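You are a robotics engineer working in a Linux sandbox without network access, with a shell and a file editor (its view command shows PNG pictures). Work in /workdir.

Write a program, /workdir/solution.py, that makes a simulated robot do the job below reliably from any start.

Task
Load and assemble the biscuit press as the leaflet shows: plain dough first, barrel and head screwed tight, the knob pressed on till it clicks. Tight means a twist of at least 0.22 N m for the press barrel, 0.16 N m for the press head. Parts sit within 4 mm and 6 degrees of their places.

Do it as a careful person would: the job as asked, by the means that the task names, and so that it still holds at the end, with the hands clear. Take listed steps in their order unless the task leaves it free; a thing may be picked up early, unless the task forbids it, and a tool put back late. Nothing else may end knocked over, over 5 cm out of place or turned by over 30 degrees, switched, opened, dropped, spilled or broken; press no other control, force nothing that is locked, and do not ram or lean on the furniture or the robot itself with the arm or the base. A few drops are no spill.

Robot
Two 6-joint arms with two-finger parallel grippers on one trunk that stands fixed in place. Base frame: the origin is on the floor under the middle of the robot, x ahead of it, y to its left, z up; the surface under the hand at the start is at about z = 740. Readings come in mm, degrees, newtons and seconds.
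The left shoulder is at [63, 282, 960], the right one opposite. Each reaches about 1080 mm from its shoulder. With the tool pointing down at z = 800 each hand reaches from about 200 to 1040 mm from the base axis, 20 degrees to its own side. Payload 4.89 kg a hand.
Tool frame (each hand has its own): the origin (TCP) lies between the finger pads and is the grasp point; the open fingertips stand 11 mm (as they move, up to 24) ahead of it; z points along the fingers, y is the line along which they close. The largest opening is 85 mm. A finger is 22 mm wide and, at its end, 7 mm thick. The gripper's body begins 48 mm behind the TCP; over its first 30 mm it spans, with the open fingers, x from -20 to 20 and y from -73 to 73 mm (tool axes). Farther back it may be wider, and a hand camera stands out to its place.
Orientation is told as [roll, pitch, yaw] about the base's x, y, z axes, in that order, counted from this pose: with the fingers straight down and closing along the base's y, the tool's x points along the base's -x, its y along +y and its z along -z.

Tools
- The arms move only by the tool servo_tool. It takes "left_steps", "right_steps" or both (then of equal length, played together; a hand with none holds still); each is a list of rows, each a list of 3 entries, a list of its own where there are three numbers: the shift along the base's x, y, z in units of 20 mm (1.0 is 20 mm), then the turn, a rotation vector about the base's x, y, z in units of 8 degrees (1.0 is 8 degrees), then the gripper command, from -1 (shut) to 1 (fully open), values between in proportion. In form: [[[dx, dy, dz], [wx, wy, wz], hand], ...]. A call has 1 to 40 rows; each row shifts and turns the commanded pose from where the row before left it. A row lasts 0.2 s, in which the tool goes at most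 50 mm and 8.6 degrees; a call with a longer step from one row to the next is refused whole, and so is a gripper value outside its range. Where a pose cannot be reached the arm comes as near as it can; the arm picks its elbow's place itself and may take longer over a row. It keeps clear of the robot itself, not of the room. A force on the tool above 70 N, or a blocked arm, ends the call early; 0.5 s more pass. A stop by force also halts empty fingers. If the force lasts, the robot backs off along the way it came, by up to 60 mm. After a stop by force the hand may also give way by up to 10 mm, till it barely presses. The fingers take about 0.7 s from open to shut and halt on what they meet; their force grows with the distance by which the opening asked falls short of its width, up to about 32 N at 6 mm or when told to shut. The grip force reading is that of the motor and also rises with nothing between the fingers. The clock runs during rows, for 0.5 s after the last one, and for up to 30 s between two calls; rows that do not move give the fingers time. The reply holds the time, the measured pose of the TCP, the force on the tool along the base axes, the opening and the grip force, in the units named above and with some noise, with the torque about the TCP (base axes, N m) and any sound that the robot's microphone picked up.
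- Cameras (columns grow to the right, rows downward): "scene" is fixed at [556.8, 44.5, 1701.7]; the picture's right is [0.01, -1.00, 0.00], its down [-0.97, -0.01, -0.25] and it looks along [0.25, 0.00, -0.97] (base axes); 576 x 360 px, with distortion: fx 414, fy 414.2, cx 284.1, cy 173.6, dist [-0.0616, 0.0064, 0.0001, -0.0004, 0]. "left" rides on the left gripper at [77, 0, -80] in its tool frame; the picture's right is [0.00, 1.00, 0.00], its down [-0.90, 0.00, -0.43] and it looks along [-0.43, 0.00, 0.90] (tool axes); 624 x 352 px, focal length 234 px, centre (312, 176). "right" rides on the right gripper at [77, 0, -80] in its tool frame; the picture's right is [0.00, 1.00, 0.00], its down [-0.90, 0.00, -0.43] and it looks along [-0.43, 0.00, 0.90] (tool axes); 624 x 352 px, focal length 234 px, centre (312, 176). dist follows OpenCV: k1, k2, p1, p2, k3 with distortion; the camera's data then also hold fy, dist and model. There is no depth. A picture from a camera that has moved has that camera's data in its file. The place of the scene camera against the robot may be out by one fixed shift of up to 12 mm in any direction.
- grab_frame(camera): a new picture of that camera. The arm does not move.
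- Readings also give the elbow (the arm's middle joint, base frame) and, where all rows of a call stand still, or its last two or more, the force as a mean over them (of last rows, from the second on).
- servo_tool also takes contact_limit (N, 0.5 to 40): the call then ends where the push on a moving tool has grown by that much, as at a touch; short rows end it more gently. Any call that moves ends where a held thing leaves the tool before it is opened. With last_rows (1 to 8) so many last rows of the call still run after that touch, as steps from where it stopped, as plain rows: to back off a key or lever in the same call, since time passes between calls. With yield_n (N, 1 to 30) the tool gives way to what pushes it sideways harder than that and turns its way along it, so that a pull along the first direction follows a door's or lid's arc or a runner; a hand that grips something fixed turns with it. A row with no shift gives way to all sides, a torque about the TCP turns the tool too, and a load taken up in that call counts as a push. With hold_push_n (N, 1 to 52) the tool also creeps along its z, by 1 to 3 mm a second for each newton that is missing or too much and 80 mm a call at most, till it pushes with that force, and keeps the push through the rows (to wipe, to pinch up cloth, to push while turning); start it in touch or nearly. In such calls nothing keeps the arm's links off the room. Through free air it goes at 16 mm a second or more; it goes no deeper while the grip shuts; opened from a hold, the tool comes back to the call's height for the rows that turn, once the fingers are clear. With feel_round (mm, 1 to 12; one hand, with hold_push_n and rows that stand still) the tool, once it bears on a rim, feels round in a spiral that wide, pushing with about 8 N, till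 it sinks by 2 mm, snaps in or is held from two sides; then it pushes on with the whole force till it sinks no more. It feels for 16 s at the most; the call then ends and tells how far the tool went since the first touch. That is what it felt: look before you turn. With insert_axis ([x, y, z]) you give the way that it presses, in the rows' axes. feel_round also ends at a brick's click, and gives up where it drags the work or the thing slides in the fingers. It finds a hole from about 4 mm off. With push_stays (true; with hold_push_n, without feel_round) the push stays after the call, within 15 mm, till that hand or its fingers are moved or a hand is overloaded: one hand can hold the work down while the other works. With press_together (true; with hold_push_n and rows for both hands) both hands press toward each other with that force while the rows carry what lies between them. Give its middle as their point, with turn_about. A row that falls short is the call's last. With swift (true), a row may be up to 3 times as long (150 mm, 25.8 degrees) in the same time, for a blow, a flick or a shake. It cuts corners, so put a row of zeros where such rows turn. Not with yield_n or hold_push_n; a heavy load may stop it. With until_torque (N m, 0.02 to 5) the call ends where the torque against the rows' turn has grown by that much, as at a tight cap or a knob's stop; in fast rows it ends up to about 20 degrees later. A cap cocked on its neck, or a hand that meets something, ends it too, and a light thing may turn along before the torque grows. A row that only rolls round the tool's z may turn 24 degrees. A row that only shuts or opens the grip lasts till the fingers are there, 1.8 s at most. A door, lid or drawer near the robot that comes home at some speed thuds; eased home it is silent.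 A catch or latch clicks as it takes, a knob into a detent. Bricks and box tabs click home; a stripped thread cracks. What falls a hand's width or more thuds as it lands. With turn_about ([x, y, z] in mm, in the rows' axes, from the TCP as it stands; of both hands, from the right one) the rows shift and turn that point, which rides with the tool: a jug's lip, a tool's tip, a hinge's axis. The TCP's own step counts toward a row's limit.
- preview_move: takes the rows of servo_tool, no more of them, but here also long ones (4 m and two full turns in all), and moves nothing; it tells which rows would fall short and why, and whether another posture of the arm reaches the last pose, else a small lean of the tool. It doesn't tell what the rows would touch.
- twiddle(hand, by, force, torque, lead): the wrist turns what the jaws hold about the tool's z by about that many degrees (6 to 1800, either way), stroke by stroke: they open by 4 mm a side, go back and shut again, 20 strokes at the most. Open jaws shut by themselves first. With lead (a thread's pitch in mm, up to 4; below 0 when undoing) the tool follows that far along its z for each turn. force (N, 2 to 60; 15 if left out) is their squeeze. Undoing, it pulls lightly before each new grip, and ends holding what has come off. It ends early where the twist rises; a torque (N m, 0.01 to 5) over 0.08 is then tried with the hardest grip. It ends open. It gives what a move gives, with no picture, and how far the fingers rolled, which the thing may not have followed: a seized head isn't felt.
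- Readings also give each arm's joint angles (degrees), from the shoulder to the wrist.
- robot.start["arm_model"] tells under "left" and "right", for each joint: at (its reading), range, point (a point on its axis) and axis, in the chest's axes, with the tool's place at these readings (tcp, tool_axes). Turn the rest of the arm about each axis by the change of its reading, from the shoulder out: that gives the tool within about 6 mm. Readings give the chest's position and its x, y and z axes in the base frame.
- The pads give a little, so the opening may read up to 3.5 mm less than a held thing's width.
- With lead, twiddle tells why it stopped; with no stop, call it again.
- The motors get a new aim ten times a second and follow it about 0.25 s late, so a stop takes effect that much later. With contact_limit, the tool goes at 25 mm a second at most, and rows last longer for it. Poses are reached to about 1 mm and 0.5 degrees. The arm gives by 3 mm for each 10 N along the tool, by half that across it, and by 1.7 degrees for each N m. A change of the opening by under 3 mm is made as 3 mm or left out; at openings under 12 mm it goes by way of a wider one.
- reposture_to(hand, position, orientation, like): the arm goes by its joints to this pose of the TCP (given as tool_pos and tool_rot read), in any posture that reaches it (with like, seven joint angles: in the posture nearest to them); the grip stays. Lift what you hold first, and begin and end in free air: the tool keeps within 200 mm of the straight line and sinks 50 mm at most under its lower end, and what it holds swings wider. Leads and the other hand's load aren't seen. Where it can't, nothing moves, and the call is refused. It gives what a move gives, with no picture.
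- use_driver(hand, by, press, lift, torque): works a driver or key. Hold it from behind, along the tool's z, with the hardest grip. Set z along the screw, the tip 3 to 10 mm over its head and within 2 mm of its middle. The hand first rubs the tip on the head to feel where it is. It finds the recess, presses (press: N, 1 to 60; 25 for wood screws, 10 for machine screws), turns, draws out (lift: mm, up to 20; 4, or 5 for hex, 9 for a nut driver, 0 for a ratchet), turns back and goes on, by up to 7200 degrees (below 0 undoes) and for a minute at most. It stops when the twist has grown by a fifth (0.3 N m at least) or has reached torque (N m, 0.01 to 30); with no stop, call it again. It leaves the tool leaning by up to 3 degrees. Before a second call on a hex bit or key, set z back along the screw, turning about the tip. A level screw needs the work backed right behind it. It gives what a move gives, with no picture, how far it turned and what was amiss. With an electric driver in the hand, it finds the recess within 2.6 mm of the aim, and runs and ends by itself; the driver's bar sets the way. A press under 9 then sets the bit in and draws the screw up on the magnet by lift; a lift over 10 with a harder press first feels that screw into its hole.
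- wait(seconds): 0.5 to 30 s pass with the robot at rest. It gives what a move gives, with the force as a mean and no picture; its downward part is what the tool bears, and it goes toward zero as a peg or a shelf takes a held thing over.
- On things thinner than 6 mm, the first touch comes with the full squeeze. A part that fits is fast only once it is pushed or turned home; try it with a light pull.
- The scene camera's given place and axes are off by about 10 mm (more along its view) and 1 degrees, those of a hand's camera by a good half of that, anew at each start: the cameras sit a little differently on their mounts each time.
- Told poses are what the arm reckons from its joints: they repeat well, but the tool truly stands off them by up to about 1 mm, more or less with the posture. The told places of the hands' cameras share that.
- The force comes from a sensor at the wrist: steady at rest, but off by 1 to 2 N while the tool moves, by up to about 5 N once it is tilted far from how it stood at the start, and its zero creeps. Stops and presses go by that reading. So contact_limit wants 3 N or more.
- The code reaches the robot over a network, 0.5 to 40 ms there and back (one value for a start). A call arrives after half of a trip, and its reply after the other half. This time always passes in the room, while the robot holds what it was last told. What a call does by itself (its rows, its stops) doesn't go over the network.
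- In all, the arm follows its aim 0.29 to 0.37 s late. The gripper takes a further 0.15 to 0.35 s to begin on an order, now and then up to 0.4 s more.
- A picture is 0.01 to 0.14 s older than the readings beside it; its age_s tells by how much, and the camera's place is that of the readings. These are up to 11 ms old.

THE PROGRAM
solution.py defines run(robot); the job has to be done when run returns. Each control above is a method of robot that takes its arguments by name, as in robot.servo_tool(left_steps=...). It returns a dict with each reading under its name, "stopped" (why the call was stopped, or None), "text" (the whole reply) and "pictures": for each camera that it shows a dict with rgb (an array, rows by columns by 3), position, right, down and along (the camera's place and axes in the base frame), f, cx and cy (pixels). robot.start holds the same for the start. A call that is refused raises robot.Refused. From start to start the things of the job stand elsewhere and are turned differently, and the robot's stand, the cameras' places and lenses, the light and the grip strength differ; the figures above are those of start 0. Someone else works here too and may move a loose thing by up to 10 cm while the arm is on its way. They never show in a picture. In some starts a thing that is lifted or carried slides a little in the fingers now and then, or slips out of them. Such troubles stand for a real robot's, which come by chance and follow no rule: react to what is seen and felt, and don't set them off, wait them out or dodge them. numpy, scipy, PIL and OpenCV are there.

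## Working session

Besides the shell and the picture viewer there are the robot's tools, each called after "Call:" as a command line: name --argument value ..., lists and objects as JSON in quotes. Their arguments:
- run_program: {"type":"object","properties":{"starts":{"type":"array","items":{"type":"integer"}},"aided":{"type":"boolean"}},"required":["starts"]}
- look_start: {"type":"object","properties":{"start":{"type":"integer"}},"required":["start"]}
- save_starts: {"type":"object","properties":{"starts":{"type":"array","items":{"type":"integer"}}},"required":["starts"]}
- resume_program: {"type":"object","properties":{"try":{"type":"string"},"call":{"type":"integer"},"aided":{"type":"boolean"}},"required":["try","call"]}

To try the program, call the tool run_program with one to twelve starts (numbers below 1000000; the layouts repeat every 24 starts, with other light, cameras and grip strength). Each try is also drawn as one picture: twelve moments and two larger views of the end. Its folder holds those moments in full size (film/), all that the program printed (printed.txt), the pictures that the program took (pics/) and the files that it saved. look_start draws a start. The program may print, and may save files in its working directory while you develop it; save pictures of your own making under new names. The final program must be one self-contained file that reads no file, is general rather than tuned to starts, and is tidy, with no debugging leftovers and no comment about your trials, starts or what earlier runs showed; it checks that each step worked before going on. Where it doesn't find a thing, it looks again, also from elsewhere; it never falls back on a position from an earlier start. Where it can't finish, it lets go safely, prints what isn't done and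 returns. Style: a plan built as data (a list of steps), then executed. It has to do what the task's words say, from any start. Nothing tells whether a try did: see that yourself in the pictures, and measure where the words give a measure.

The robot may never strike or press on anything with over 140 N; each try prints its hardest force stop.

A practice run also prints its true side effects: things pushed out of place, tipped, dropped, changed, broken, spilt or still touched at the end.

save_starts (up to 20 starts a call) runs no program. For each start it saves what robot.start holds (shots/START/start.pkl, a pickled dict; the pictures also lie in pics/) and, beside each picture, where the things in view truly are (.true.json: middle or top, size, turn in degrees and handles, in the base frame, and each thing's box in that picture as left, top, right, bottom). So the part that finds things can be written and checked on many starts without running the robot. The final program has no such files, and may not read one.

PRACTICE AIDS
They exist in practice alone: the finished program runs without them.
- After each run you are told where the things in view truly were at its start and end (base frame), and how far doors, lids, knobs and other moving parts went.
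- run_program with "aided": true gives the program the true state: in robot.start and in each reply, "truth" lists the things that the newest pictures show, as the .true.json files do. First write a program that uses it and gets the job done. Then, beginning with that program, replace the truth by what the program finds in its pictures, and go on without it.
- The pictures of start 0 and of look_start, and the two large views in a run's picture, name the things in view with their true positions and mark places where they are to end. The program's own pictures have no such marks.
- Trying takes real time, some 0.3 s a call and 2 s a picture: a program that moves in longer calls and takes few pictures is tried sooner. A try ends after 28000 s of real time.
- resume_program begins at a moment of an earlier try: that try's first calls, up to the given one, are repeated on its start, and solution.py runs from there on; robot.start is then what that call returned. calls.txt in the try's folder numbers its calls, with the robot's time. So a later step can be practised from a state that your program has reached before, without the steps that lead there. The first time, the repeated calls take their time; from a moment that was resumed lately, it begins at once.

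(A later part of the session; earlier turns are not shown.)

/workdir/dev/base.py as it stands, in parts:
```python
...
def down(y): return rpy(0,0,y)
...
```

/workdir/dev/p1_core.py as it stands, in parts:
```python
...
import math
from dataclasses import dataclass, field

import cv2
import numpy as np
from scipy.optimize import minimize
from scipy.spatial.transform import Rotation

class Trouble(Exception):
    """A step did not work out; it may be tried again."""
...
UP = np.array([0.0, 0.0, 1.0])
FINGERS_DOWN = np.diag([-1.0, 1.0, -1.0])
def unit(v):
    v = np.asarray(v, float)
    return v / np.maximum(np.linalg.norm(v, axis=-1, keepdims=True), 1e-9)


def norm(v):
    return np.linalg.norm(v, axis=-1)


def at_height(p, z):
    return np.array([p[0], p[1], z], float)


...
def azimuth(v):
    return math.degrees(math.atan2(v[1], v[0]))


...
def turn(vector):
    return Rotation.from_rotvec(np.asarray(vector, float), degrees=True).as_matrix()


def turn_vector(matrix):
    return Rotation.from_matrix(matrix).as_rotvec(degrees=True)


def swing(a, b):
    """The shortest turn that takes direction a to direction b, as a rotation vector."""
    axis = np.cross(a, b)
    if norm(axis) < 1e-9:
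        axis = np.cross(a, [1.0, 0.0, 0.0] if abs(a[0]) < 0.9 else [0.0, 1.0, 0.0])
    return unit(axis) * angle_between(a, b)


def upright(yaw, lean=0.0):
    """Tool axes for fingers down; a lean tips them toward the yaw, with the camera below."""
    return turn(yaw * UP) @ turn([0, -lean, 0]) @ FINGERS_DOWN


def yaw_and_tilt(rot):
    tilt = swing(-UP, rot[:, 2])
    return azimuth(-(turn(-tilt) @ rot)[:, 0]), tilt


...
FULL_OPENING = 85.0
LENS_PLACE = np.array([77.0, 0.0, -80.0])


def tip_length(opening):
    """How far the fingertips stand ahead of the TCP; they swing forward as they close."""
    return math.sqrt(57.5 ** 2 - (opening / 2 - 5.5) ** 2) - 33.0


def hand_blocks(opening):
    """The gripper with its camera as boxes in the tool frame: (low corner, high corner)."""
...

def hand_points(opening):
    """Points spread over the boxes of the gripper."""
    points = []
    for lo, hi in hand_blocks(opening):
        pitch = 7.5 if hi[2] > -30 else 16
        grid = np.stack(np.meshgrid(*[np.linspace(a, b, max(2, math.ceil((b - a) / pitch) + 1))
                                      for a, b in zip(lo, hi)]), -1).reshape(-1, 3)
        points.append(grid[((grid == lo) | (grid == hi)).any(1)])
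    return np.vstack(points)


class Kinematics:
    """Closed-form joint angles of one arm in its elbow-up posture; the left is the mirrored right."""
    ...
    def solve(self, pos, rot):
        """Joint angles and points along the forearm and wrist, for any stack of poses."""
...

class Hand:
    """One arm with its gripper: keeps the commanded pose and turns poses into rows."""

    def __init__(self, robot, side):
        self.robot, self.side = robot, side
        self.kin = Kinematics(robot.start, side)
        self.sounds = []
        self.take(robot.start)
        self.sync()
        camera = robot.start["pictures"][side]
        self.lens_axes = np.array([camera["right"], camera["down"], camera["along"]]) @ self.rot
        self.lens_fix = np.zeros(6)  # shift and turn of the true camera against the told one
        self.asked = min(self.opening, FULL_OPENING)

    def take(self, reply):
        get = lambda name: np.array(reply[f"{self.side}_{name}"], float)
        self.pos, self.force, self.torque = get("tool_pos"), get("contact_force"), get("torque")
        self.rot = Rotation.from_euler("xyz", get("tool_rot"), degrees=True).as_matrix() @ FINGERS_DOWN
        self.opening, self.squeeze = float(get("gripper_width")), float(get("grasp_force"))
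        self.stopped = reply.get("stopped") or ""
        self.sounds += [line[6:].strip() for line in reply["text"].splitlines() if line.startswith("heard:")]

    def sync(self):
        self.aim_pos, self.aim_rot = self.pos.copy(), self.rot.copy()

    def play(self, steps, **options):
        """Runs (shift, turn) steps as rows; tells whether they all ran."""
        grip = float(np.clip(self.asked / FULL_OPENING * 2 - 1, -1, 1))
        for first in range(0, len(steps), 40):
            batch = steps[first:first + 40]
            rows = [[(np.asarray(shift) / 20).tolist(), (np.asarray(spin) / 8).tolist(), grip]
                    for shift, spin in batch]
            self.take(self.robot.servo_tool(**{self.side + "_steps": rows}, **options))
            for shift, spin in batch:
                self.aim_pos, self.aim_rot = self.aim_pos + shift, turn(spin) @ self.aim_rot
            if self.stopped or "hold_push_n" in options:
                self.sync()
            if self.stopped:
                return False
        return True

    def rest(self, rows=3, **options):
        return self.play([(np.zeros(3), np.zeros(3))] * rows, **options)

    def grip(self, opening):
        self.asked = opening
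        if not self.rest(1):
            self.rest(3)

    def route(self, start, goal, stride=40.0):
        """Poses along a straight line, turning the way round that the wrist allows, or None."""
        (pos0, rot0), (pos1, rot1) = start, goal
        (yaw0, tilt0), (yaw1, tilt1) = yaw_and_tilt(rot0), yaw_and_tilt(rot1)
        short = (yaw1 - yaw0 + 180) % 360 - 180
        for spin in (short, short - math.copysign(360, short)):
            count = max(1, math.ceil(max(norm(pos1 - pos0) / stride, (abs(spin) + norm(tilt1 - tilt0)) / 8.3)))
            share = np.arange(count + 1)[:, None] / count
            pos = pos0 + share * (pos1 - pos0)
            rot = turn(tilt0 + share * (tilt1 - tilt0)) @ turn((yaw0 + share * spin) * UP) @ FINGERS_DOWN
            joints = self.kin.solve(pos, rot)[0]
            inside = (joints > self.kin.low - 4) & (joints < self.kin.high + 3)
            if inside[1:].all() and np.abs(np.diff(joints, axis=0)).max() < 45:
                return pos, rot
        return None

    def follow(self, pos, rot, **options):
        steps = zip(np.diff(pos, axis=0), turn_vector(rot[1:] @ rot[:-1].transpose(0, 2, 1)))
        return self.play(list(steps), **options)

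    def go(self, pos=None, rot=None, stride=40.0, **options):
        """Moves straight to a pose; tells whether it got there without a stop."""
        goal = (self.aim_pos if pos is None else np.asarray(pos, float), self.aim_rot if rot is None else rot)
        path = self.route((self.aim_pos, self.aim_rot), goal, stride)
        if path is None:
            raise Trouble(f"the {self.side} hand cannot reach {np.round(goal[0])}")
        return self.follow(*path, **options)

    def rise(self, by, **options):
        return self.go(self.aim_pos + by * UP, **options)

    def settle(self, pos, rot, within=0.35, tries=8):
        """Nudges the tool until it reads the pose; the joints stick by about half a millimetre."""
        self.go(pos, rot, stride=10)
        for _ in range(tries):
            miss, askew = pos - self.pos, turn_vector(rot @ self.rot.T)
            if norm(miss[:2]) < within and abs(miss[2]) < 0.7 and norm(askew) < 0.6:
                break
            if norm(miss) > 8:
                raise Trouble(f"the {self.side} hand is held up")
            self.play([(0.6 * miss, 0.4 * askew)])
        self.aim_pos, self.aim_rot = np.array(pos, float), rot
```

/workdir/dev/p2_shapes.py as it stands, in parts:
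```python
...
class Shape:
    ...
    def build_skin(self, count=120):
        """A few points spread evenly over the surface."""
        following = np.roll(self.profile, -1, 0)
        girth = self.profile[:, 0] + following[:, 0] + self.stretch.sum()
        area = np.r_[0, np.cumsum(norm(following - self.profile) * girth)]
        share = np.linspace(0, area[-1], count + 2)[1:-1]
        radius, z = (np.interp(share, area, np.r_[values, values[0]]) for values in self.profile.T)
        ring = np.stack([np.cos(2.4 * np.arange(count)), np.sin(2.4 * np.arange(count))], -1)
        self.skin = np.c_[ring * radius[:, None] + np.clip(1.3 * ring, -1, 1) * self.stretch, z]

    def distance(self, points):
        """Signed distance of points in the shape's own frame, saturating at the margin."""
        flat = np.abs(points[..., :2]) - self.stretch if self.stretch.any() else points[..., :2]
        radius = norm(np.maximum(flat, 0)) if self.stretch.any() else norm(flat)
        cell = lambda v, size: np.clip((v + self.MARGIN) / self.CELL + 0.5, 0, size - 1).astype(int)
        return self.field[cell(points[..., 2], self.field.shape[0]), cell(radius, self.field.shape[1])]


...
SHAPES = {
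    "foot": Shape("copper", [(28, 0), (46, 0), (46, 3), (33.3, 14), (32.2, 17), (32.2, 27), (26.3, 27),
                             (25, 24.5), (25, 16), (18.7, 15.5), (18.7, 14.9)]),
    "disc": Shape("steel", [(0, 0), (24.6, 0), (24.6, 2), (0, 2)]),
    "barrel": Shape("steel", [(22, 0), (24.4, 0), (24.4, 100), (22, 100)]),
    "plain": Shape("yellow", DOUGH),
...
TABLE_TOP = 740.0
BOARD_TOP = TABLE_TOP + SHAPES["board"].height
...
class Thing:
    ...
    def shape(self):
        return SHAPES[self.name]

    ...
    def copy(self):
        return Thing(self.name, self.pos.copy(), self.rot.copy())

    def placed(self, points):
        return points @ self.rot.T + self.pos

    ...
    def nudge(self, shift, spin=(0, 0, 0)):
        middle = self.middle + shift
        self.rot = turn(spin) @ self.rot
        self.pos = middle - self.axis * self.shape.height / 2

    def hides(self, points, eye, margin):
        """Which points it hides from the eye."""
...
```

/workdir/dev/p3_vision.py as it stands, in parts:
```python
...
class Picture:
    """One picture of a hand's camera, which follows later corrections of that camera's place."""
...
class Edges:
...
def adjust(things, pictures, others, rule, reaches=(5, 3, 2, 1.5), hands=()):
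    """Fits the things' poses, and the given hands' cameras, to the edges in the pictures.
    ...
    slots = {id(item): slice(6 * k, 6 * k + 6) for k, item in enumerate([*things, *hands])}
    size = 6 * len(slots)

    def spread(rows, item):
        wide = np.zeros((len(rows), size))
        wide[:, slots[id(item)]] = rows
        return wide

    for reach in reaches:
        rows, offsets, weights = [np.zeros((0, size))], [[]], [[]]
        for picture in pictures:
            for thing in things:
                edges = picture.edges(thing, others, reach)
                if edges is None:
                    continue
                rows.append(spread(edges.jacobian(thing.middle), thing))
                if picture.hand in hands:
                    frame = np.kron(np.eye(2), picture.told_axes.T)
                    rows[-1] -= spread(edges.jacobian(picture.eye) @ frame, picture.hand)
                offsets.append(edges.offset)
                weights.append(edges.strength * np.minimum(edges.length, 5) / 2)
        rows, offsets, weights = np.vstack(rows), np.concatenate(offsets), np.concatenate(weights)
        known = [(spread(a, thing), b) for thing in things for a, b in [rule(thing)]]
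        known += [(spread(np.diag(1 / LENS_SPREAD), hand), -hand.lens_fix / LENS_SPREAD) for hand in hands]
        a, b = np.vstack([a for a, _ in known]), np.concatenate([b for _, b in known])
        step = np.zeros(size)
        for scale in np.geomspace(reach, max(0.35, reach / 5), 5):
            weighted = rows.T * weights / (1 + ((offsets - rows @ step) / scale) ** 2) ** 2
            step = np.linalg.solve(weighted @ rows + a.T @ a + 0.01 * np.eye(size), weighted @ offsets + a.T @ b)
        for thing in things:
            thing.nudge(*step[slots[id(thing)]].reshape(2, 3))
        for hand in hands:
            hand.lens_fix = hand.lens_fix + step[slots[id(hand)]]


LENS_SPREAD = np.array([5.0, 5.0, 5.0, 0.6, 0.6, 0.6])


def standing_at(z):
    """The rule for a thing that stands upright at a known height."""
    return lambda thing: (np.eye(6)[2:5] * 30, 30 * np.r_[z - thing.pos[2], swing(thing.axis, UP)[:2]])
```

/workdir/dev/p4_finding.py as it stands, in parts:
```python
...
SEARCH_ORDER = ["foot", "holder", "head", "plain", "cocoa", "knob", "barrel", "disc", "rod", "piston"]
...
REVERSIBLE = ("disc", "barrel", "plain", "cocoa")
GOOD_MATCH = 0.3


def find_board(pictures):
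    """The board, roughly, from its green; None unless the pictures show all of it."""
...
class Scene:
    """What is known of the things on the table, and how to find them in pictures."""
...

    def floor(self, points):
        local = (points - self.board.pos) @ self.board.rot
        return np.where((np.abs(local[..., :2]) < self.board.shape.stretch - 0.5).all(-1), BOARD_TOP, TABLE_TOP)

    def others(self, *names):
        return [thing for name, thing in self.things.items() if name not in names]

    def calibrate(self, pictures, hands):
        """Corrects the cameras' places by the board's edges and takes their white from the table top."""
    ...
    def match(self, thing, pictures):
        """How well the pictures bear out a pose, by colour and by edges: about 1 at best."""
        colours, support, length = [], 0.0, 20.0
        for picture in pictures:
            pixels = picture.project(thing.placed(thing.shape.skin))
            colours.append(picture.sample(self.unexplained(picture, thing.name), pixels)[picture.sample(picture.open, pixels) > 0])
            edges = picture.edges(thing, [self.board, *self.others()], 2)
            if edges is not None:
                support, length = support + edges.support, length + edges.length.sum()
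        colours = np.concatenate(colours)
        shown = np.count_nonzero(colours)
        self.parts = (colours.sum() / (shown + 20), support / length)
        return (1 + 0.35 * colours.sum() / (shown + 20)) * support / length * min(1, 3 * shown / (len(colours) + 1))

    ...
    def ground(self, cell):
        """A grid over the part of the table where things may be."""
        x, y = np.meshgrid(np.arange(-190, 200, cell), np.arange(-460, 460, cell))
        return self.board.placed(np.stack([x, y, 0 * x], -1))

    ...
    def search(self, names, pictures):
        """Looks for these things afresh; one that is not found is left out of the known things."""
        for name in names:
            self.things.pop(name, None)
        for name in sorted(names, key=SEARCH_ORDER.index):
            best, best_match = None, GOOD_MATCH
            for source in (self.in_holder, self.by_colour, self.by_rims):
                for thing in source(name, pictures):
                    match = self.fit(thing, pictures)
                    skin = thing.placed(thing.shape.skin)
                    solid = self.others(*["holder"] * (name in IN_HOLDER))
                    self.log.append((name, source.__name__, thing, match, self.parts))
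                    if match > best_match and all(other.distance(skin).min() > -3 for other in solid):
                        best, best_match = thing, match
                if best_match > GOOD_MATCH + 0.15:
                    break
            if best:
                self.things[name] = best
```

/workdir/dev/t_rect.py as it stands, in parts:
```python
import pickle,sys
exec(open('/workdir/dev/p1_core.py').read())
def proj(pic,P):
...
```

```bash
cd /workdir/dev; python - <<'E'
s=open('p1_core.py').read()
s=s[:s.index('class Hand:')]
s=s.replace('def hand_points(opening):','@lru_cache\ndef hand_points(opening):').replace('from dataclasses import dataclass, field\n','from dataclasses import dataclass, field\nfrom functools import lru_cache\n').replace('from scipy.optimize import minimize\n','')
s=s.replace('''    return turn(yaw * UP) @ turn([0, -lean, 0]) @ FINGERS_DOWN
''','''    return turn(np.multiply.outer(yaw, UP)) @ turn(np.multiply.outer(lean, [0, -1, 0])) @ FINGERS_DOWN
''')
s=s.replace('''LENS_PLACE = np.array([77.0, 0.0, -80.0])
''','''LENS_PLACE = np.array([77.0, 0.0, -80.0])
LENS_SPREAD = np.array([5.0, 5.0, 5.0, 0.6, 0.6, 0.6])  # how far a camera may sit off its told place
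LINK_RADIUS = 50.0
GIVE = 0.3  # mm that the arm gives along the tool for each newton
STILL = np.zeros(3)
''')
s+='''class Hand:
    """One arm with its gripper and camera; turns poses into rows."""

    def __init__(self, robot, side):
        self.robot, self.side = robot, side
        self.sign = 1 if side == "left" else -1
        self.kin = Kinematics(robot.start, side)
        self.sounds = []
        self.take(robot.start)
        camera = robot.start["pictures"][side]
        self.lens_axes = np.array([camera["right"], camera["down"], camera["along"]]) @ self.rot
        self.lens_fix = np.zeros(6)  # shift and turn of the true camera against the told one
        self.lens_trust = np.diag(1 / LENS_SPREAD)
        self.asked = min(self.opening, FULL_OPENING)
        self.hold = None

    def take(self, reply):
        get = lambda name: np.array(reply[f"{self.side}_{name}"], float)
        self.pos, self.force, self.torque = get("tool_pos"), get("contact_force"), get("torque")
        self.rot = Rotation.from_euler("xyz", get("tool_rot"), degrees=True).as_matrix() @ FINGERS_DOWN
        self.opening = float(get("gripper_width"))
        self.stopped = reply.get("stopped") or ""
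        self.sounds += [line[6:].strip() for line in reply["text"].splitlines() if line.startswith("heard:")]

    @property
    def tips(self):
        return self.pos + self.rot[:, 2] * tip_length(self.opening)

    def distance(self, points):
        """Distance from points to this gripper and its wrist."""
        blocks, local = hand_blocks(self.opening), ((points - self.pos) @ self.rot)[..., None, :]
        to_blocks = norm(np.maximum(np.maximum(blocks[:, 0] - local, local - blocks[:, 1]), 0)).min(-1)
        to_links = norm(points[..., None, :] - self.kin.solve(self.pos, self.rot)[1]).min(-1) - LINK_RADIUS
        return np.minimum(to_blocks, to_links)

    def look(self):
        self.rest(1)
        return Picture(self.robot.grab_frame(camera=self.side)["pictures"][self.side], self)

    def play(self, steps, **options):
        """Runs (shift, turn) steps as rows; tells whether they all ran."""
        grip = float(np.clip(self.asked / FULL_OPENING * 2 - 1, -1, 1))
        rows = [[(np.asarray(shift) / 20).tolist(), (np.asarray(spin) / 8).tolist(), grip] for shift, spin in steps]
        for first in range(0, len(rows), 40):
            self.take(self.robot.servo_tool(**{self.side + "_steps": rows[first:first + 40]}, **options))
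            if self.stopped:
                return False
        return True

    def rest(self, rows=3):
        self.play([(STILL, STILL)] * rows)

    def grip(self, opening):
        self.asked = min(opening, FULL_OPENING)
        self.rest(1)
        if self.stopped:
            self.rest(4)

    def shift(self, by, stride=10.0, **options):
        count = max(1, math.ceil(norm(by) / stride))
        return self.play([(by / count, STILL)] * count, **options)

    def roll(self, by, stride=22.0, **options):
        """Turns about the tool's own axis, counterclockwise as seen from behind the hand."""
        count = max(1, math.ceil(abs(by) / stride))
        return self.play([(STILL, -self.rot[:, 2] * by / count)] * count, **options)

    def room_to_roll(self, direction):
        angles = np.arange(5.0, 360.0, 5.0)
        slack = self.kin.slack(self.pos, turn(np.outer(angles, -direction * self.rot[:, 2])) @ self.rot)
        return angles[np.argmax(slack < 2)] - 5

    def route(self, start, goal, stride=25.0):
        """Poses along a straight line, turning the way round that the wrist allows, or None."""
        (pos0, rot0), (pos1, rot1) = start, goal
        (yaw0, tilt0), (yaw1, tilt1) = yaw_and_tilt(rot0), yaw_and_tilt(rot1)
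        short = (yaw1 - yaw0 + 180) % 360 - 180
        for spin in (short, short - math.copysign(360, short)):
            count = max(1, math.ceil(max(norm(pos1 - pos0) / stride, (abs(spin) + norm(tilt1 - tilt0)) / 8.3)))
            share = np.arange(count + 1)[:, None] / count
            pos = pos0 + share * (pos1 - pos0)
            rot = turn(tilt0 + share * (tilt1 - tilt0)) @ upright(yaw0 + share[:, 0] * spin)
            joints = self.kin.solve(pos, rot)[0]
            inside = (joints > self.kin.low - 4) & (joints < self.kin.high + 3)
            if inside[1:].all() and np.abs(np.diff(joints, axis=0)).max() < 45:
                return pos, rot
        return None

    def go(self, pos, rot, stride=25.0):
        """Moves straight through free air."""
        for _ in range(12):
            path = self.route((self.pos, self.rot), (pos, rot), stride)
            if path is None:
                raise Trouble(f"the {self.side} hand cannot reach {np.round(pos)}")
            turns = turn_vector(path[1][1:] @ path[1][:-1].transpose(0, 2, 1))
            if self.play(zip(np.diff(path[0], axis=0), turns)):
                if norm(pos - self.pos) < 2.5 and norm(turn_vector(rot @ self.rot.T)) < 2:
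                    return
            elif "left the tool" not in self.stopped:
                raise Trouble(f"the {self.side} hand met something on its way")
            self.check_hold()
        raise Trouble(f"the {self.side} hand does not get to {np.round(pos)}")

    def check_hold(self):
        """The jaws close when a rigid part leaves them; a soft one has to be looked for."""
        if self.hold and not self.hold.soft and abs(self.opening - self.hold.width) > 4:
            name, self.hold = self.hold.thing.name, None
            raise Trouble(f"the {name} is not between the fingers")

    def settle(self, pos, rot, within=0.3):
        """Nudges the tool until it reads the pose; the joints stick by about half a millimetre."""
        self.go(pos, rot, stride=10)
        for _ in range(8):
            miss, askew = pos - self.pos, turn_vector(rot @ self.rot.T)
            if norm(miss[:2]) < within and abs(miss[2]) < 0.7 and norm(askew) < 0.6:
                break
            self.play([(0.6 * miss, 0.4 * askew)])

    def feel(self, by, limit=4.0, stride=2.0):
        """Shifts until the tool bears on something; returns how much of the way is left."""
        way, goal, idle = unit(by), self.pos + by, self.force
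        left = norm(by)
        for _ in range(12):
            if self.shift(way * left, stride, contact_limit=limit):
                break
            self.check_hold()
            lost_touch = "left the tool" in self.stopped
            self.rest()
            before, left = left, (goal - self.pos) @ way
            if left < 0.5 or (idle - self.force) @ way > 0.6 * limit or (before - left < 0.7 and not lost_touch):
                break
        return (goal - self.pos) @ way
'''
open('p1_core.py','w').write(s)

s=open('p2_shapes.py').read()
old=s[s.index('        cell = lambda v, size:'):s.index('DOUGH = ')]
new='''        cells = (np.stack([points[..., 2], radius], -1) + self.MARGIN) / self.CELL + 0.5
        inside = np.clip(cells, 0, np.array(self.field.shape) - 1)
        return self.field[inside[..., 0].astype(int), inside[..., 1].astype(int)] + norm(cells - inside) * self.CELL


'''
s=s.replace(old,new).replace(" in the shape's own frame, saturating at the margin."," in the shape's own frame.")
s=s.replace('''    def distance(self, points):
        return self.shape.distance((points''','''    def carried(self, pos, rot):
        """The thing as it stands when the frame that it is given in has this pose."""
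        return Thing(self.name, rot @ self.pos + pos, rot @ self.rot)

    def seen_from(self, pos, rot):
        return Thing(self.name, (self.pos - pos) @ rot, rot.T @ self.rot)

    def distance(self, points):
        return self.shape.distance((points''')
s=s.replace('''        self.skin = np.c_[''','''        self.hull = self.rings[:, ::3].reshape(-1, 3)
        self.skin = np.c_[''')
open('p2_shapes.py','w').write(s)

s=open('p3_vision.py').read()
s=s.replace('''LENS_SPREAD = np.array([5.0, 5.0, 5.0, 0.6, 0.6, 0.6])


''','')
s=s.replace('''    for reach in reaches:
        rows, offsets''','''    lenses = {hand: hand.lens_fix for hand in hands}
    for reach in reaches:
        rows, offsets''')
s=s.replace("known += [(spread(np.diag(1 / LENS_SPREAD), hand), -hand.lens_fix / LENS_SPREAD) for hand in hands]","known += [(spread(hand.lens_trust, hand), hand.lens_trust @ (lenses[hand] - hand.lens_fix)) for hand in hands]")
s=s.replace('''            step = np.linalg.solve(weighted @ rows + a.T @ a + 0.01 * np.eye(size), weighted @ offsets + a.T @ b)
''','''            doubt = np.linalg.inv(weighted @ rows + a.T @ a + 0.01 * np.eye(size))
            step = doubt @ (weighted @ offsets + a.T @ b)
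''')
s=s.replace('''            hand.lens_fix = hand.lens_fix + step[slots[id(hand)]]
''','''            hand.lens_fix = hand.lens_fix + step[slots[id(hand)]]
    for hand in hands:  # neighbouring edge points err alike, so trust the result less than it claims
        hand.lens_trust = np.linalg.cholesky(np.linalg.inv(doubt[slots[id(hand)], slots[id(hand)]])).T / 3
''')
s+='''

def only_shifted(thing):
    """The rule for a thing that can only have moved sideways."""
    return np.eye(6)[2:] * 30, np.zeros(4)
'''
open('p3_vision.py','w').write(s)

s=open('p4_finding.py').read()
s=s.replace('''    def floor(self, points):
        local = (points - self.board.pos) @ self.board.rot
        return np.where((np.abs(local[..., :2]) < self.board.shape.stretch - 0.5).all(-1), BOARD_TOP, TABLE_TOP)
''','''    def floor(self, points, margin=-0.5):
        local = (points - self.board.pos) @ self.board.rot
        return np.where((np.abs(local[..., :2]) < self.board.shape.stretch + margin).all(-1), BOARD_TOP, TABLE_TOP)

    def gap(self, points, ignore=()):
        """Distance to the nearest thing, to the leaflet that leans behind the board or to the wall."""
        x, y, z = np.moveaxis((points - self.board.pos) @ self.board.rot, -1, 0)
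        gap = np.minimum(0.8 * (LEAFLET_FOOT - x) + 0.6 * z, WALL - y)
        for thing in self.others(*ignore):
            gap = np.minimum(gap, thing.distance(points))
        return gap
''')
s=s.replace('GOOD_MATCH = 0.3\n','GOOD_MATCH = 0.3\nLEAFLET_FOOT, WALL = 168.0, 570.0  # ahead of and to the left of the board\'s middle\n')
s=s.replace('''                    self.log.append((name, source.__name__, thing, match, self.parts))
''','')
s=s.replace('''        self.parts = (colours.sum() / (shown + 20), support / length)
''','')
open('p4_finding.py','w').write(s)
E
cat > p5_crew.py <<'E'


# ------------------------------------------------------------------------------------ handling

@dataclass(frozen=True)
class Grip:
    width: float  # of the part between the pads
    height: float  # of the pads' contact above the part's underside
    depth: float  # how far the fingertips reach past that contact


@dataclass(frozen=True)
class Part:
    grips: tuple  # the first is for fitting it, all are for moving it
    lean: float  # how far the hand may lean while fitting it
    seat: float  # of its underside above the foot's underside
    soft: bool = False


LOG_GRIPS = (Grip(40.6, 26, 8), Grip(40.6, 19, 6))
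PARTS = {
    "foot": Part((Grip(64.4, 22, 3.5),), 0, 0),
    "disc": Part((Grip(49.2, 1, 3), Grip(49.2, 1, 0.5)), 16, 16),
    "barrel": Part((Grip(48.8, 86, 14), Grip(48.8, 52, 8), Grip(48.8, 70, 8), Grip(48.8, 34, 8)), 0, 18),
    "plain": Part(LOG_GRIPS, 16, 18, soft=True),
    "cocoa": Part(LOG_GRIPS, 16, 53, soft=True),
    "piston": Part((Grip(22, 21, 5), Grip(42, 5, 3)), 16, 88),
    "head": Part((Grip(59.6, 8, 5),), 0, 109),
    "rod": Part((Grip(10, 96, 11), Grip(10, 85, 3)), 40, 100),
    "knob": Part((Grip(35.7, 14, 9), Grip(35.7, 14, 4)), 0, 198),
}
HOVER = 70.0


@dataclass
class Hold:
    """A way to hold a thing."""
    hand: Hand
    thing: Thing  # in the tool frame
    pos: np.ndarray  # of the tool as it takes the thing
    rot: np.ndarray
    width: float
    opening: float  # around the thing, before and after
    lean: float  # of the tool against the thing's axis
    cost: float
    first_sight: Thing = None  # where the camera saw it as the fingers closed

    @property
    def soft(self):
        return PARTS[self.thing.name].soft

    def poses(self, underside, yaw, tilt=0.0):
        """Tool poses that put the middle of the thing's underside at a point."""
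        rot = upright(yaw, tilt) @ FINGERS_DOWN @ turn(swing(self.thing.axis, -UP))
        return underside - rot @ self.thing.pos, rot


class Crew:
    """The two hands at work: looks around, moves clear of things, picks parts up and sets them down."""

    def __init__(self, robot):
        self.robot = robot
        self.hands = [Hand(robot, "left"), Hand(robot, "right")]
        self.scene = None
        self.fitted = []  # the parts that are in the foot

    def other(self, hand):
        return self.hands[hand is self.hands[0]]

    def loose(self):
        return [name for name in SEARCH_ORDER if name not in self.fitted
                and not any(hand.hold and hand.hold.thing.name == name for hand in self.hands)]

    def seat(self, name):
        return self.scene.things["foot"].pos + PARTS[name].seat * UP

    def restack(self):
        if "foot" in self.scene.things:
            self.scene.things.update({name: Thing(name, self.seat(name)) for name in self.fitted})

    # moving

    def clearance(self, hand, pos, rot, opening, load=None, ignore=(), rival=False):
        """The least gap at each of a stack of poses; below zero for poses that are out of reach."""
        points = hand_points(round(opening))
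        if load is not None:
            points = np.vstack([points, load.placed(load.shape.hull), load.placed(load.shape.skin)])
        pos = np.broadcast_to(pos, rot.shape[:-1])
        result = np.full(len(rot), -99.0)
        near = hand.kin.slack(pos, rot) > (-4 if rival else 1)
        for chosen, radius in ((hand.kin.solve(pos[near], rot[near])[1], LINK_RADIUS),
                               (points @ rot[near].transpose(0, 2, 1) + pos[near, None], 0)):
            gap = np.minimum(self.scene.gap(chosen, ignore) - radius,
                             4 * (chosen[..., 2] - radius - self.scene.floor(chosen, margin=5)))
            if rival:
                gap = np.minimum(gap, self.other(hand).distance(chosen) - radius)
            result[near] = np.minimum(result[near] if radius == 0 else 99, gap.min(-1))
        return result

    def travel(self, hand, pos, rot, stride=None):
        """Takes a hand to a pose by way of the lowest height that is clear of everything."""
        load = hand.hold.thing if hand.hold else None
        opening = hand.opening if load else max(hand.opening, hand.asked)
        gaps = lambda poses: self.clearance(hand, *poses, opening, load, rival=True)
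        ends = [(hand.pos, hand.rot), (pos, rot)]
        margins = np.minimum(gaps([np.array(values) for values in zip(*ends)]) - 2, 18)
        lowest = max(hand.pos[2], pos[2], 930 if load is None and norm((pos - hand.pos)[:2]) > 150 else 0)
        for lift, pull in sorted(product((0, 30, 60, 100, 150, 200), (0, 60, 130)), key=sum):
            overhead = [(at_height(p - pull * unit((p - hand.kin.base)[:2].tolist() + [0]), lowest + lift), r) for p, r in ends]
            stops = [ends[0], *overhead, ends[1]]
            legs = [hand.route(a, b) for a, b in zip(stops, stops[1:])]
            needed = (margins[0], margins.min() if norm(pos - hand.pos) < 40 else 18, margins[1])
            if all(leg is not None and gaps(leg).min() >= margin for leg, margin in zip(legs, needed)):
                break
        else:
            raise Trouble(f"the {hand.side} hand has no free way to {np.round(pos)}")
        for stop, before in zip(stops[1:], stops):
            if norm(stop[0] - before[0]) > 0.5 or stop is overhead[1]:
                hand.go(*stop, stride=25 if load else 40)
        hand.check_hold()

    def park(self, hand):
        middle = self.scene.board.pos[1]
        pos = np.array([500.0, np.clip(hand.sign * 420.0, middle - 450, middle + 390), 1060.0])
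        if norm(hand.pos - pos) > 10:
            self.travel(hand, pos, upright(0))

    # looking

    def views(self, hand, poses):
        self.park(self.other(hand))
        hand.asked = FULL_OPENING
        pictures = []
        for pos, rot in poses:
            pos = np.array(pos, float)
            if self.clearance(hand, pos, rot[None], FULL_OPENING)[0] > 20:
                self.travel(hand, pos, rot)
                pictures.append(hand.look())
        return pictures

    def overview(self):
        (x, y, _), pictures = self.scene.board.pos, []
        for hand in sorted(self.hands, key=lambda hand: -hand.pos[0]):
            side, over = hand.sign, (min(x - 40, 780), 0.7 * y + 110 * hand.sign)
            pictures += self.views(hand, [((x - 110, y + 150 * side, 1080), upright(0, 12)),
                                          ((*over, 1020), upright(90 * side)),
                                          ((*over, 1020), upright(-90 * side)),
                                          ((*over, 940), upright(-140 * side)),
                                          ((x - 80, y + 280 * side, 960), upright(0, 12))])
        return pictures

    def find_the_board(self):
        pictures = [Picture(self.robot.start["pictures"][hand.side], hand) for hand in self.hands]
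        for height, lean in ((1100, 10), (1160, 20), (None, None)):
            board = find_board(pictures)
            if board:
                self.scene = Scene(board)
                return
            for hand in self.hands if height else ():
                hand.go(np.array([620.0, 250.0 * hand.sign, height]), upright(0, lean))
                pictures.append(hand.look())
        raise Trouble("the board is not in sight")

    def survey(self):
        """Finds all loose things; the first time also the board and the cameras' true places."""
        if self.scene is None:
            self.find_the_board()
        scene, pictures = self.scene, self.overview()
        fresh = not scene.white
        if fresh:
            scene.calibrate(pictures, self.hands)
        self.search(self.loose(), pictures)
        if fresh:
            crisp = [thing for thing in scene.others() if thing.name in ("foot", "head", "piston", "disc", "barrel") and thing.tilt < 2]
            adjust([scene.board, *crisp], pictures, scene.others(), lambda thing: standing_at(round(thing.pos[2]))(thing),
                   (3, 2, 1.5, 1.5), self.hands)
        for hand in self.hands:
            missing = [name for name in self.loose() if name not in scene.things]
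            if missing:
                x, y, _ = scene.board.pos
                pictures += self.views(hand, [((x + ahead, y + aside * hand.sign, 925), upright(yaw * hand.sign, 15))
                                              for aside in (80, 230, 370) for ahead, yaw in ((-130, -30), (0, 30))])
                self.search(missing, pictures)

    def search(self, names, pictures):
        if "foot" in names:
            for name in self.fitted:
                self.scene.things.pop(name, None)
            self.scene.search(["foot"], pictures, apart=names)
            self.restack()
        self.scene.search([name for name in names if name != "foot"], pictures)

    def known(self, name):
        if name not in self.scene.things:
            raise Trouble(f"the {name} is not in sight")
        return self.scene.things[name]

    def viewpoints(self, hand, thing):
        """Two close, slanting views of a thing from different sides."""
        yaw, lean = np.array(list(product(range(-165, 180, 15), (10, 30)))).T
        rot = upright(yaw, lean)
        sight = rot @ hand.lens_axes[2]
        eye = thing.middle - (140 + thing.shape.extent) * sight
        pos, skin = eye - rot @ LENS_PLACE, thing.placed(thing.shape.skin[::4])
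        usable = np.flatnonzero(self.clearance(hand, pos, rot, FULL_OPENING) > 22)
        if not len(usable):
            return []
        hidden = np.array([sum(other.hides(skin, eye[k], 0).mean() for other in self.scene.others(thing.name)) for k in usable])
        merit = 0.6 * lean[usable] - 60 * hidden - 0.08 * np.abs(yaw[usable])
        apart = np.degrees(np.arccos(np.clip(sight[usable] @ sight[usable].T, -1, 1)))
        pairs = merit + merit[:, None] + np.minimum(apart, 80)
        return [(pos[k], rot[k]) for k in usable[list(np.unravel_index(pairs.argmax(), pairs.shape))]]

    def inspect(self, name):
        """Looks closely at a thing, and afresh at whatever near it is no longer where it was."""
        scene, thing = self.scene, self.known(name)
        for hand in sorted(self.hands, key=lambda hand: -hand.sign * (thing.pos[1] - 0.1 * self.hands[0].pos[1] - 0.1 * self.hands[1].pos[1])):
            pictures = self.views(hand, self.viewpoints(hand, thing))
            if pictures:
                break
        moved = [other.name for other in scene.others(name, *self.fitted) if scene.gone(other, pictures)]
        self.search([name, *moved], pictures)
        for other in moved:
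            self.known(other)
        return self.known(name)

    # picking up and setting down

    def holds(self, thing, grips, leans):
        """All ways to take a thing that are within reach and clear of its neighbours, best first."""
        frame = turn(swing(UP, thing.axis))
        yaw, lean = np.array(list(product(azimuth(thing.axis) * (thing.tilt > 3) + np.arange(0, 360, 15), leans))).T
        rot = frame @ upright(yaw, lean)
        usable = (rot[:, 2, 2] < -0.4) & (np.abs(rot[:, 2, 1]) < 0.13)
        rot, lean, found = rot[usable], lean[usable], []
        slant = np.degrees(np.arccos(np.minimum(-rot[:, 2, 2], 1)))
        for hand, (rank, grip) in product(self.hands, enumerate(grips)):
            pos = thing.pos + grip.height * thing.axis + (grip.depth - tip_length(grip.width)) * rot[:, :, 2]
            best = self.clearance(hand, pos, rot, grip.width, ignore=[thing.name]) > 1
            for play in (8.0, 4.0):
                opening, trying = min(grip.width + 2 * play, FULL_OPENING), np.flatnonzero(best)
                above = pos[trying] + np.array([0, 0.2, 0.45, 0.7, 1])[:, None, None] * HOVER * UP
                gap = np.min([self.clearance(hand, p, rot[trying], opening, ignore=[thing.name]) for p in above], 0)
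                own = thing.distance(hand_points(round(opening)) @ rot[trying].transpose(0, 2, 1) + above[..., None, :]).min((0, 2), initial=9)
                for k, room in zip(trying[(gap > 1.5) & (own > 1)], gap[(gap > 1.5) & (own > 1)]):
                    best[k] &= room < 4
                    cost = (max(slant[k], abs(lean[k])) + 4 * max(0, 9 - room) + 2 * (8 - play) + 2 * rank
                            + 0.02 * norm(hand.pos - pos[k]) + 0.02 * norm(turn_vector(rot[k] @ FINGERS_DOWN)))
                    found.append(Hold(hand, thing.seen_from(pos[k], rot[k]), pos[k], rot[k], grip.width, opening, lean[k], cost))
        return sorted(found, key=lambda hold: hold.cost)

    def pick(self, hold):
        hand, scene = hold.hand, self.scene
        thing = scene.things[hold.thing.name]
        self.park(self.other(hand))
        hand.asked = hold.opening
        self.travel(hand, hold.pos + HOVER * UP, hold.rot)
        picture, before = hand.look(), thing.pos.copy()
        adjust([thing], [picture], [scene.board, *scene.others()], only_shifted, (4, 2, 1.5))
        if norm(thing.pos - before) > 4 or scene.match(thing, [picture]) < GOOD_MATCH:
            raise Trouble(f"the {thing.name} is no longer where it was seen")
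        pos = hold.pos + thing.pos - before
        hand.go(pos + 36 * UP, hold.rot)
        if hand.feel(pos - hand.pos, limit=5, stride=4) > 2.5:
            raise Trouble(f"the fingers met something at the {thing.name}")
        hand.settle(pos, hold.rot)
        for opening in (hold.width + 2.5, hold.width - 2.5, hold.width - 6) if hold.soft else (0,):
            hand.grip(opening)
        hold.thing = thing.seen_from(hand.pos + hand.rot[:, 1] * ((thing.middle - hand.pos) @ hand.rot[:, 1]), hand.rot)
        hand.hold = hold
        del scene.things[thing.name]
        hand.check_hold()
        hold.first_sight = self.sight_of_load(hand, hand.look())
        hand.go(hand.pos + HOVER * UP, hold.rot, stride=12)
        hand.check_hold()

    def sight_of_load(self, hand, picture):
        """Where a picture shows the held thing, in the tool frame."""
        expected = hand.hold.thing.carried(picture.tool_pos, picture.tool_rot)
        frame = np.kron(np.eye(2), picture.tool_rot.T) / np.array([2, 0.3, 4, 0.3, 4, 0.3])[:, None]
        between_pads = lambda thing: (frame, frame @ np.r_[expected.middle - thing.middle, swing(thing.axis, expected.axis)])
        thing = expected.copy()
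        adjust([thing], [picture], [], between_pads, (8, 5, 3, 2, 1.5))
        if self.scene.colour(thing, [picture]) < 0:
            hand.hold = None
            raise Trouble(f"the {thing.name} is not to be seen between the fingers")
        return thing.seen_from(picture.tool_pos, picture.tool_rot)

    def follow_load(self, hand, picture):
        """Keeps track of a thing that has slid in the fingers."""
        hold, now = hand.hold, self.sight_of_load(hand, picture)
        shift, spin = now.middle - hold.first_sight.middle, swing(hold.first_sight.axis, now.axis)
        if norm(shift) > 1.2 or norm(spin) > 3:
            hold.thing.nudge(shift, spin)
            hold.first_sight = now

    def release(self, hand, opening=None):
        hold, hand.hold = hand.hold, None
        hand.grip(opening or hold.opening)

    def free_spots(self, name, wish, room):
        """Places on the board for a thing, the roomiest near the wished one first."""
        scene, radius = self.scene, SHAPES[name].radius
        spots = scene.ground(12.0).reshape(-1, 3) + (BOARD_TOP - TABLE_TOP) * UP
        spots = spots[scene.floor(spots, margin=-radius - 12) == BOARD_TOP]
        gap = np.min([scene.gap(spots + height * UP, [name]) for height in (2, 20, 40)], 0) - radius
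        merit = np.minimum(gap, room) - wish(spots)
        return spots[np.argsort(-merit)][np.sort(-merit) < 1e6][gap[np.argsort(-merit)] > 12]

    def places(self, hold, spots, tilt):
        """The best tool pose that sets a held thing down at one of these spots, or None."""
        hand, load = hold.hand, hold.thing
        yaw, sign = np.array(list(product(range(-180, 180, 15), (-1, 1) if tilt else (1,)))).T
        pos, rot = hold.poses(STILL, yaw, sign * tilt)
        points = load.placed(load.shape.hull) @ rot.transpose(0, 2, 1)
        pos = -(rot @ load.middle) * [1, 1, 0] - points[..., 2].min(1)[:, None] * UP
        for spot in spots:
            gap = np.min([self.clearance(hand, spot + pos + height * UP, rot, opening, carried, [load.name])
                          for height, opening, carried in ((0, hold.width, None), (0, hold.opening, None), (5, hold.width, load),
                                                           (HOVER / 2, hold.opening, load), (HOVER, hold.opening, load))], 0)
            if gap.max() > 3:
                best = np.argmax(np.minimum(gap, 12) - 99 * (gap <= 3) - 0.01 * norm(turn_vector(rot @ hold.rot.T)))
                return spot + pos[best], rot[best]
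        return None

    def set_down(self, hand, spots, tilt=0.0):
        name = hand.hold.thing.name
        for height in (40, 8):
            place = self.places(hand.hold, spots, tilt)
            if place is None:
                raise Trouble(f"there is no free place for the {name}")
            pos, rot = place
            self.travel(hand, pos + height * UP, rot)
            if height > 8:
                self.follow_load(hand, hand.look())
        hand.feel((pos[2] - (1 if hand.hold.soft else 5) - hand.pos[2]) * UP, limit=3)
        self.scene.things[name] = hand.hold.thing.carried(hand.pos, hand.rot)
        self.release(hand)
        hand.go(hand.pos + HOVER * UP, rot, stride=15)

    def handy_spots(self, hand, name):
        wish = np.array([self.scene.board.pos[0] - 90, 170.0 * hand.sign, BOARD_TOP])
        foot = self.scene.things.get("foot")
        crowding = lambda spots: 0 if foot is None else np.maximum(140 - norm(spots - foot.pos), 0)
        return self.free_spots(name, lambda spots: 0.15 * norm(spots - wish) + crowding(spots), 50)[:120:12]

    def relocate(self, thing, spots=None):
        """Stands a thing up at a handy place, or failing that turns it part of the way."""
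        ends = [thing]
        if thing.name in REVERSIBLE and thing.tilt > 45:
            ends.append(thing.copy())
            ends[1].nudge(0, 180 * thing.rot[:, 0])
        holds = sorted((hold for end in ends for hold in self.holds(end, PARTS[thing.name].grips, np.arange(-150, 151, 7.5))),
                       key=lambda hold: hold.cost)
        for tilt in [0] + [90] * (thing.tilt > 110):
            for hold in [hold for hold in holds if abs(hold.lean) - tilt < 66][:30]:
                choice = self.handy_spots(hold.hand, thing.name) if spots is None else spots
                if self.places(hold, choice, tilt):
                    self.scene.things[thing.name] = hold.thing.carried(hold.pos, hold.rot)
                    self.pick(hold)
                    self.set_down(hold.hand, choice, tilt)
                    return
        raise Trouble(f"there is no way to take the {thing.name}")

    def pose_at_press(self, hold, rise):
        """A tool pose that has the held thing upright, so high over its seat, or None."""
        name = hold.thing.name
        pos, rot = hold.poses(self.seat(name), np.arange(-180, 180, 15))
        heights = (rise, rise + 35)
        gap = np.min([self.clearance(hold.hand, pos + h * UP, rot, hold.opening, ignore=[name, "foot", *self.fitted]) for h in heights], 0)
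        slack = np.min([hold.hand.kin.slack(pos + h * UP, rot) for h in heights], 0)
        best = np.argmax(np.minimum(gap, 25) + np.minimum(slack, 15) - 0.02 * norm(turn_vector(rot @ hold.rot.T)))
        return (pos[best] + rise * UP, rot[best]) if gap[best] > 5 else None

    def fetch(self, name, rise):
        """Picks a part up the way that it is fitted, standing it up first where that is needed."""
        part = PARTS[name]
        for _ in range(4):
            thing = self.inspect(name)
            if thing.tilt < 5:
                for hold in self.holds(thing, part.grips[:1], np.arange(-part.lean, part.lean + 1, 8))[:30]:
                    if self.pose_at_press(hold, rise):
                        self.pick(hold)
                        return hold.hand
            self.relocate(thing)
        raise Trouble(f"the {name} does not stay upright")
E
sed -i 's/^from functools import lru_cache/from functools import lru_cache\nfrom itertools import product/' p1_core.py
```

```text
(no output)
```

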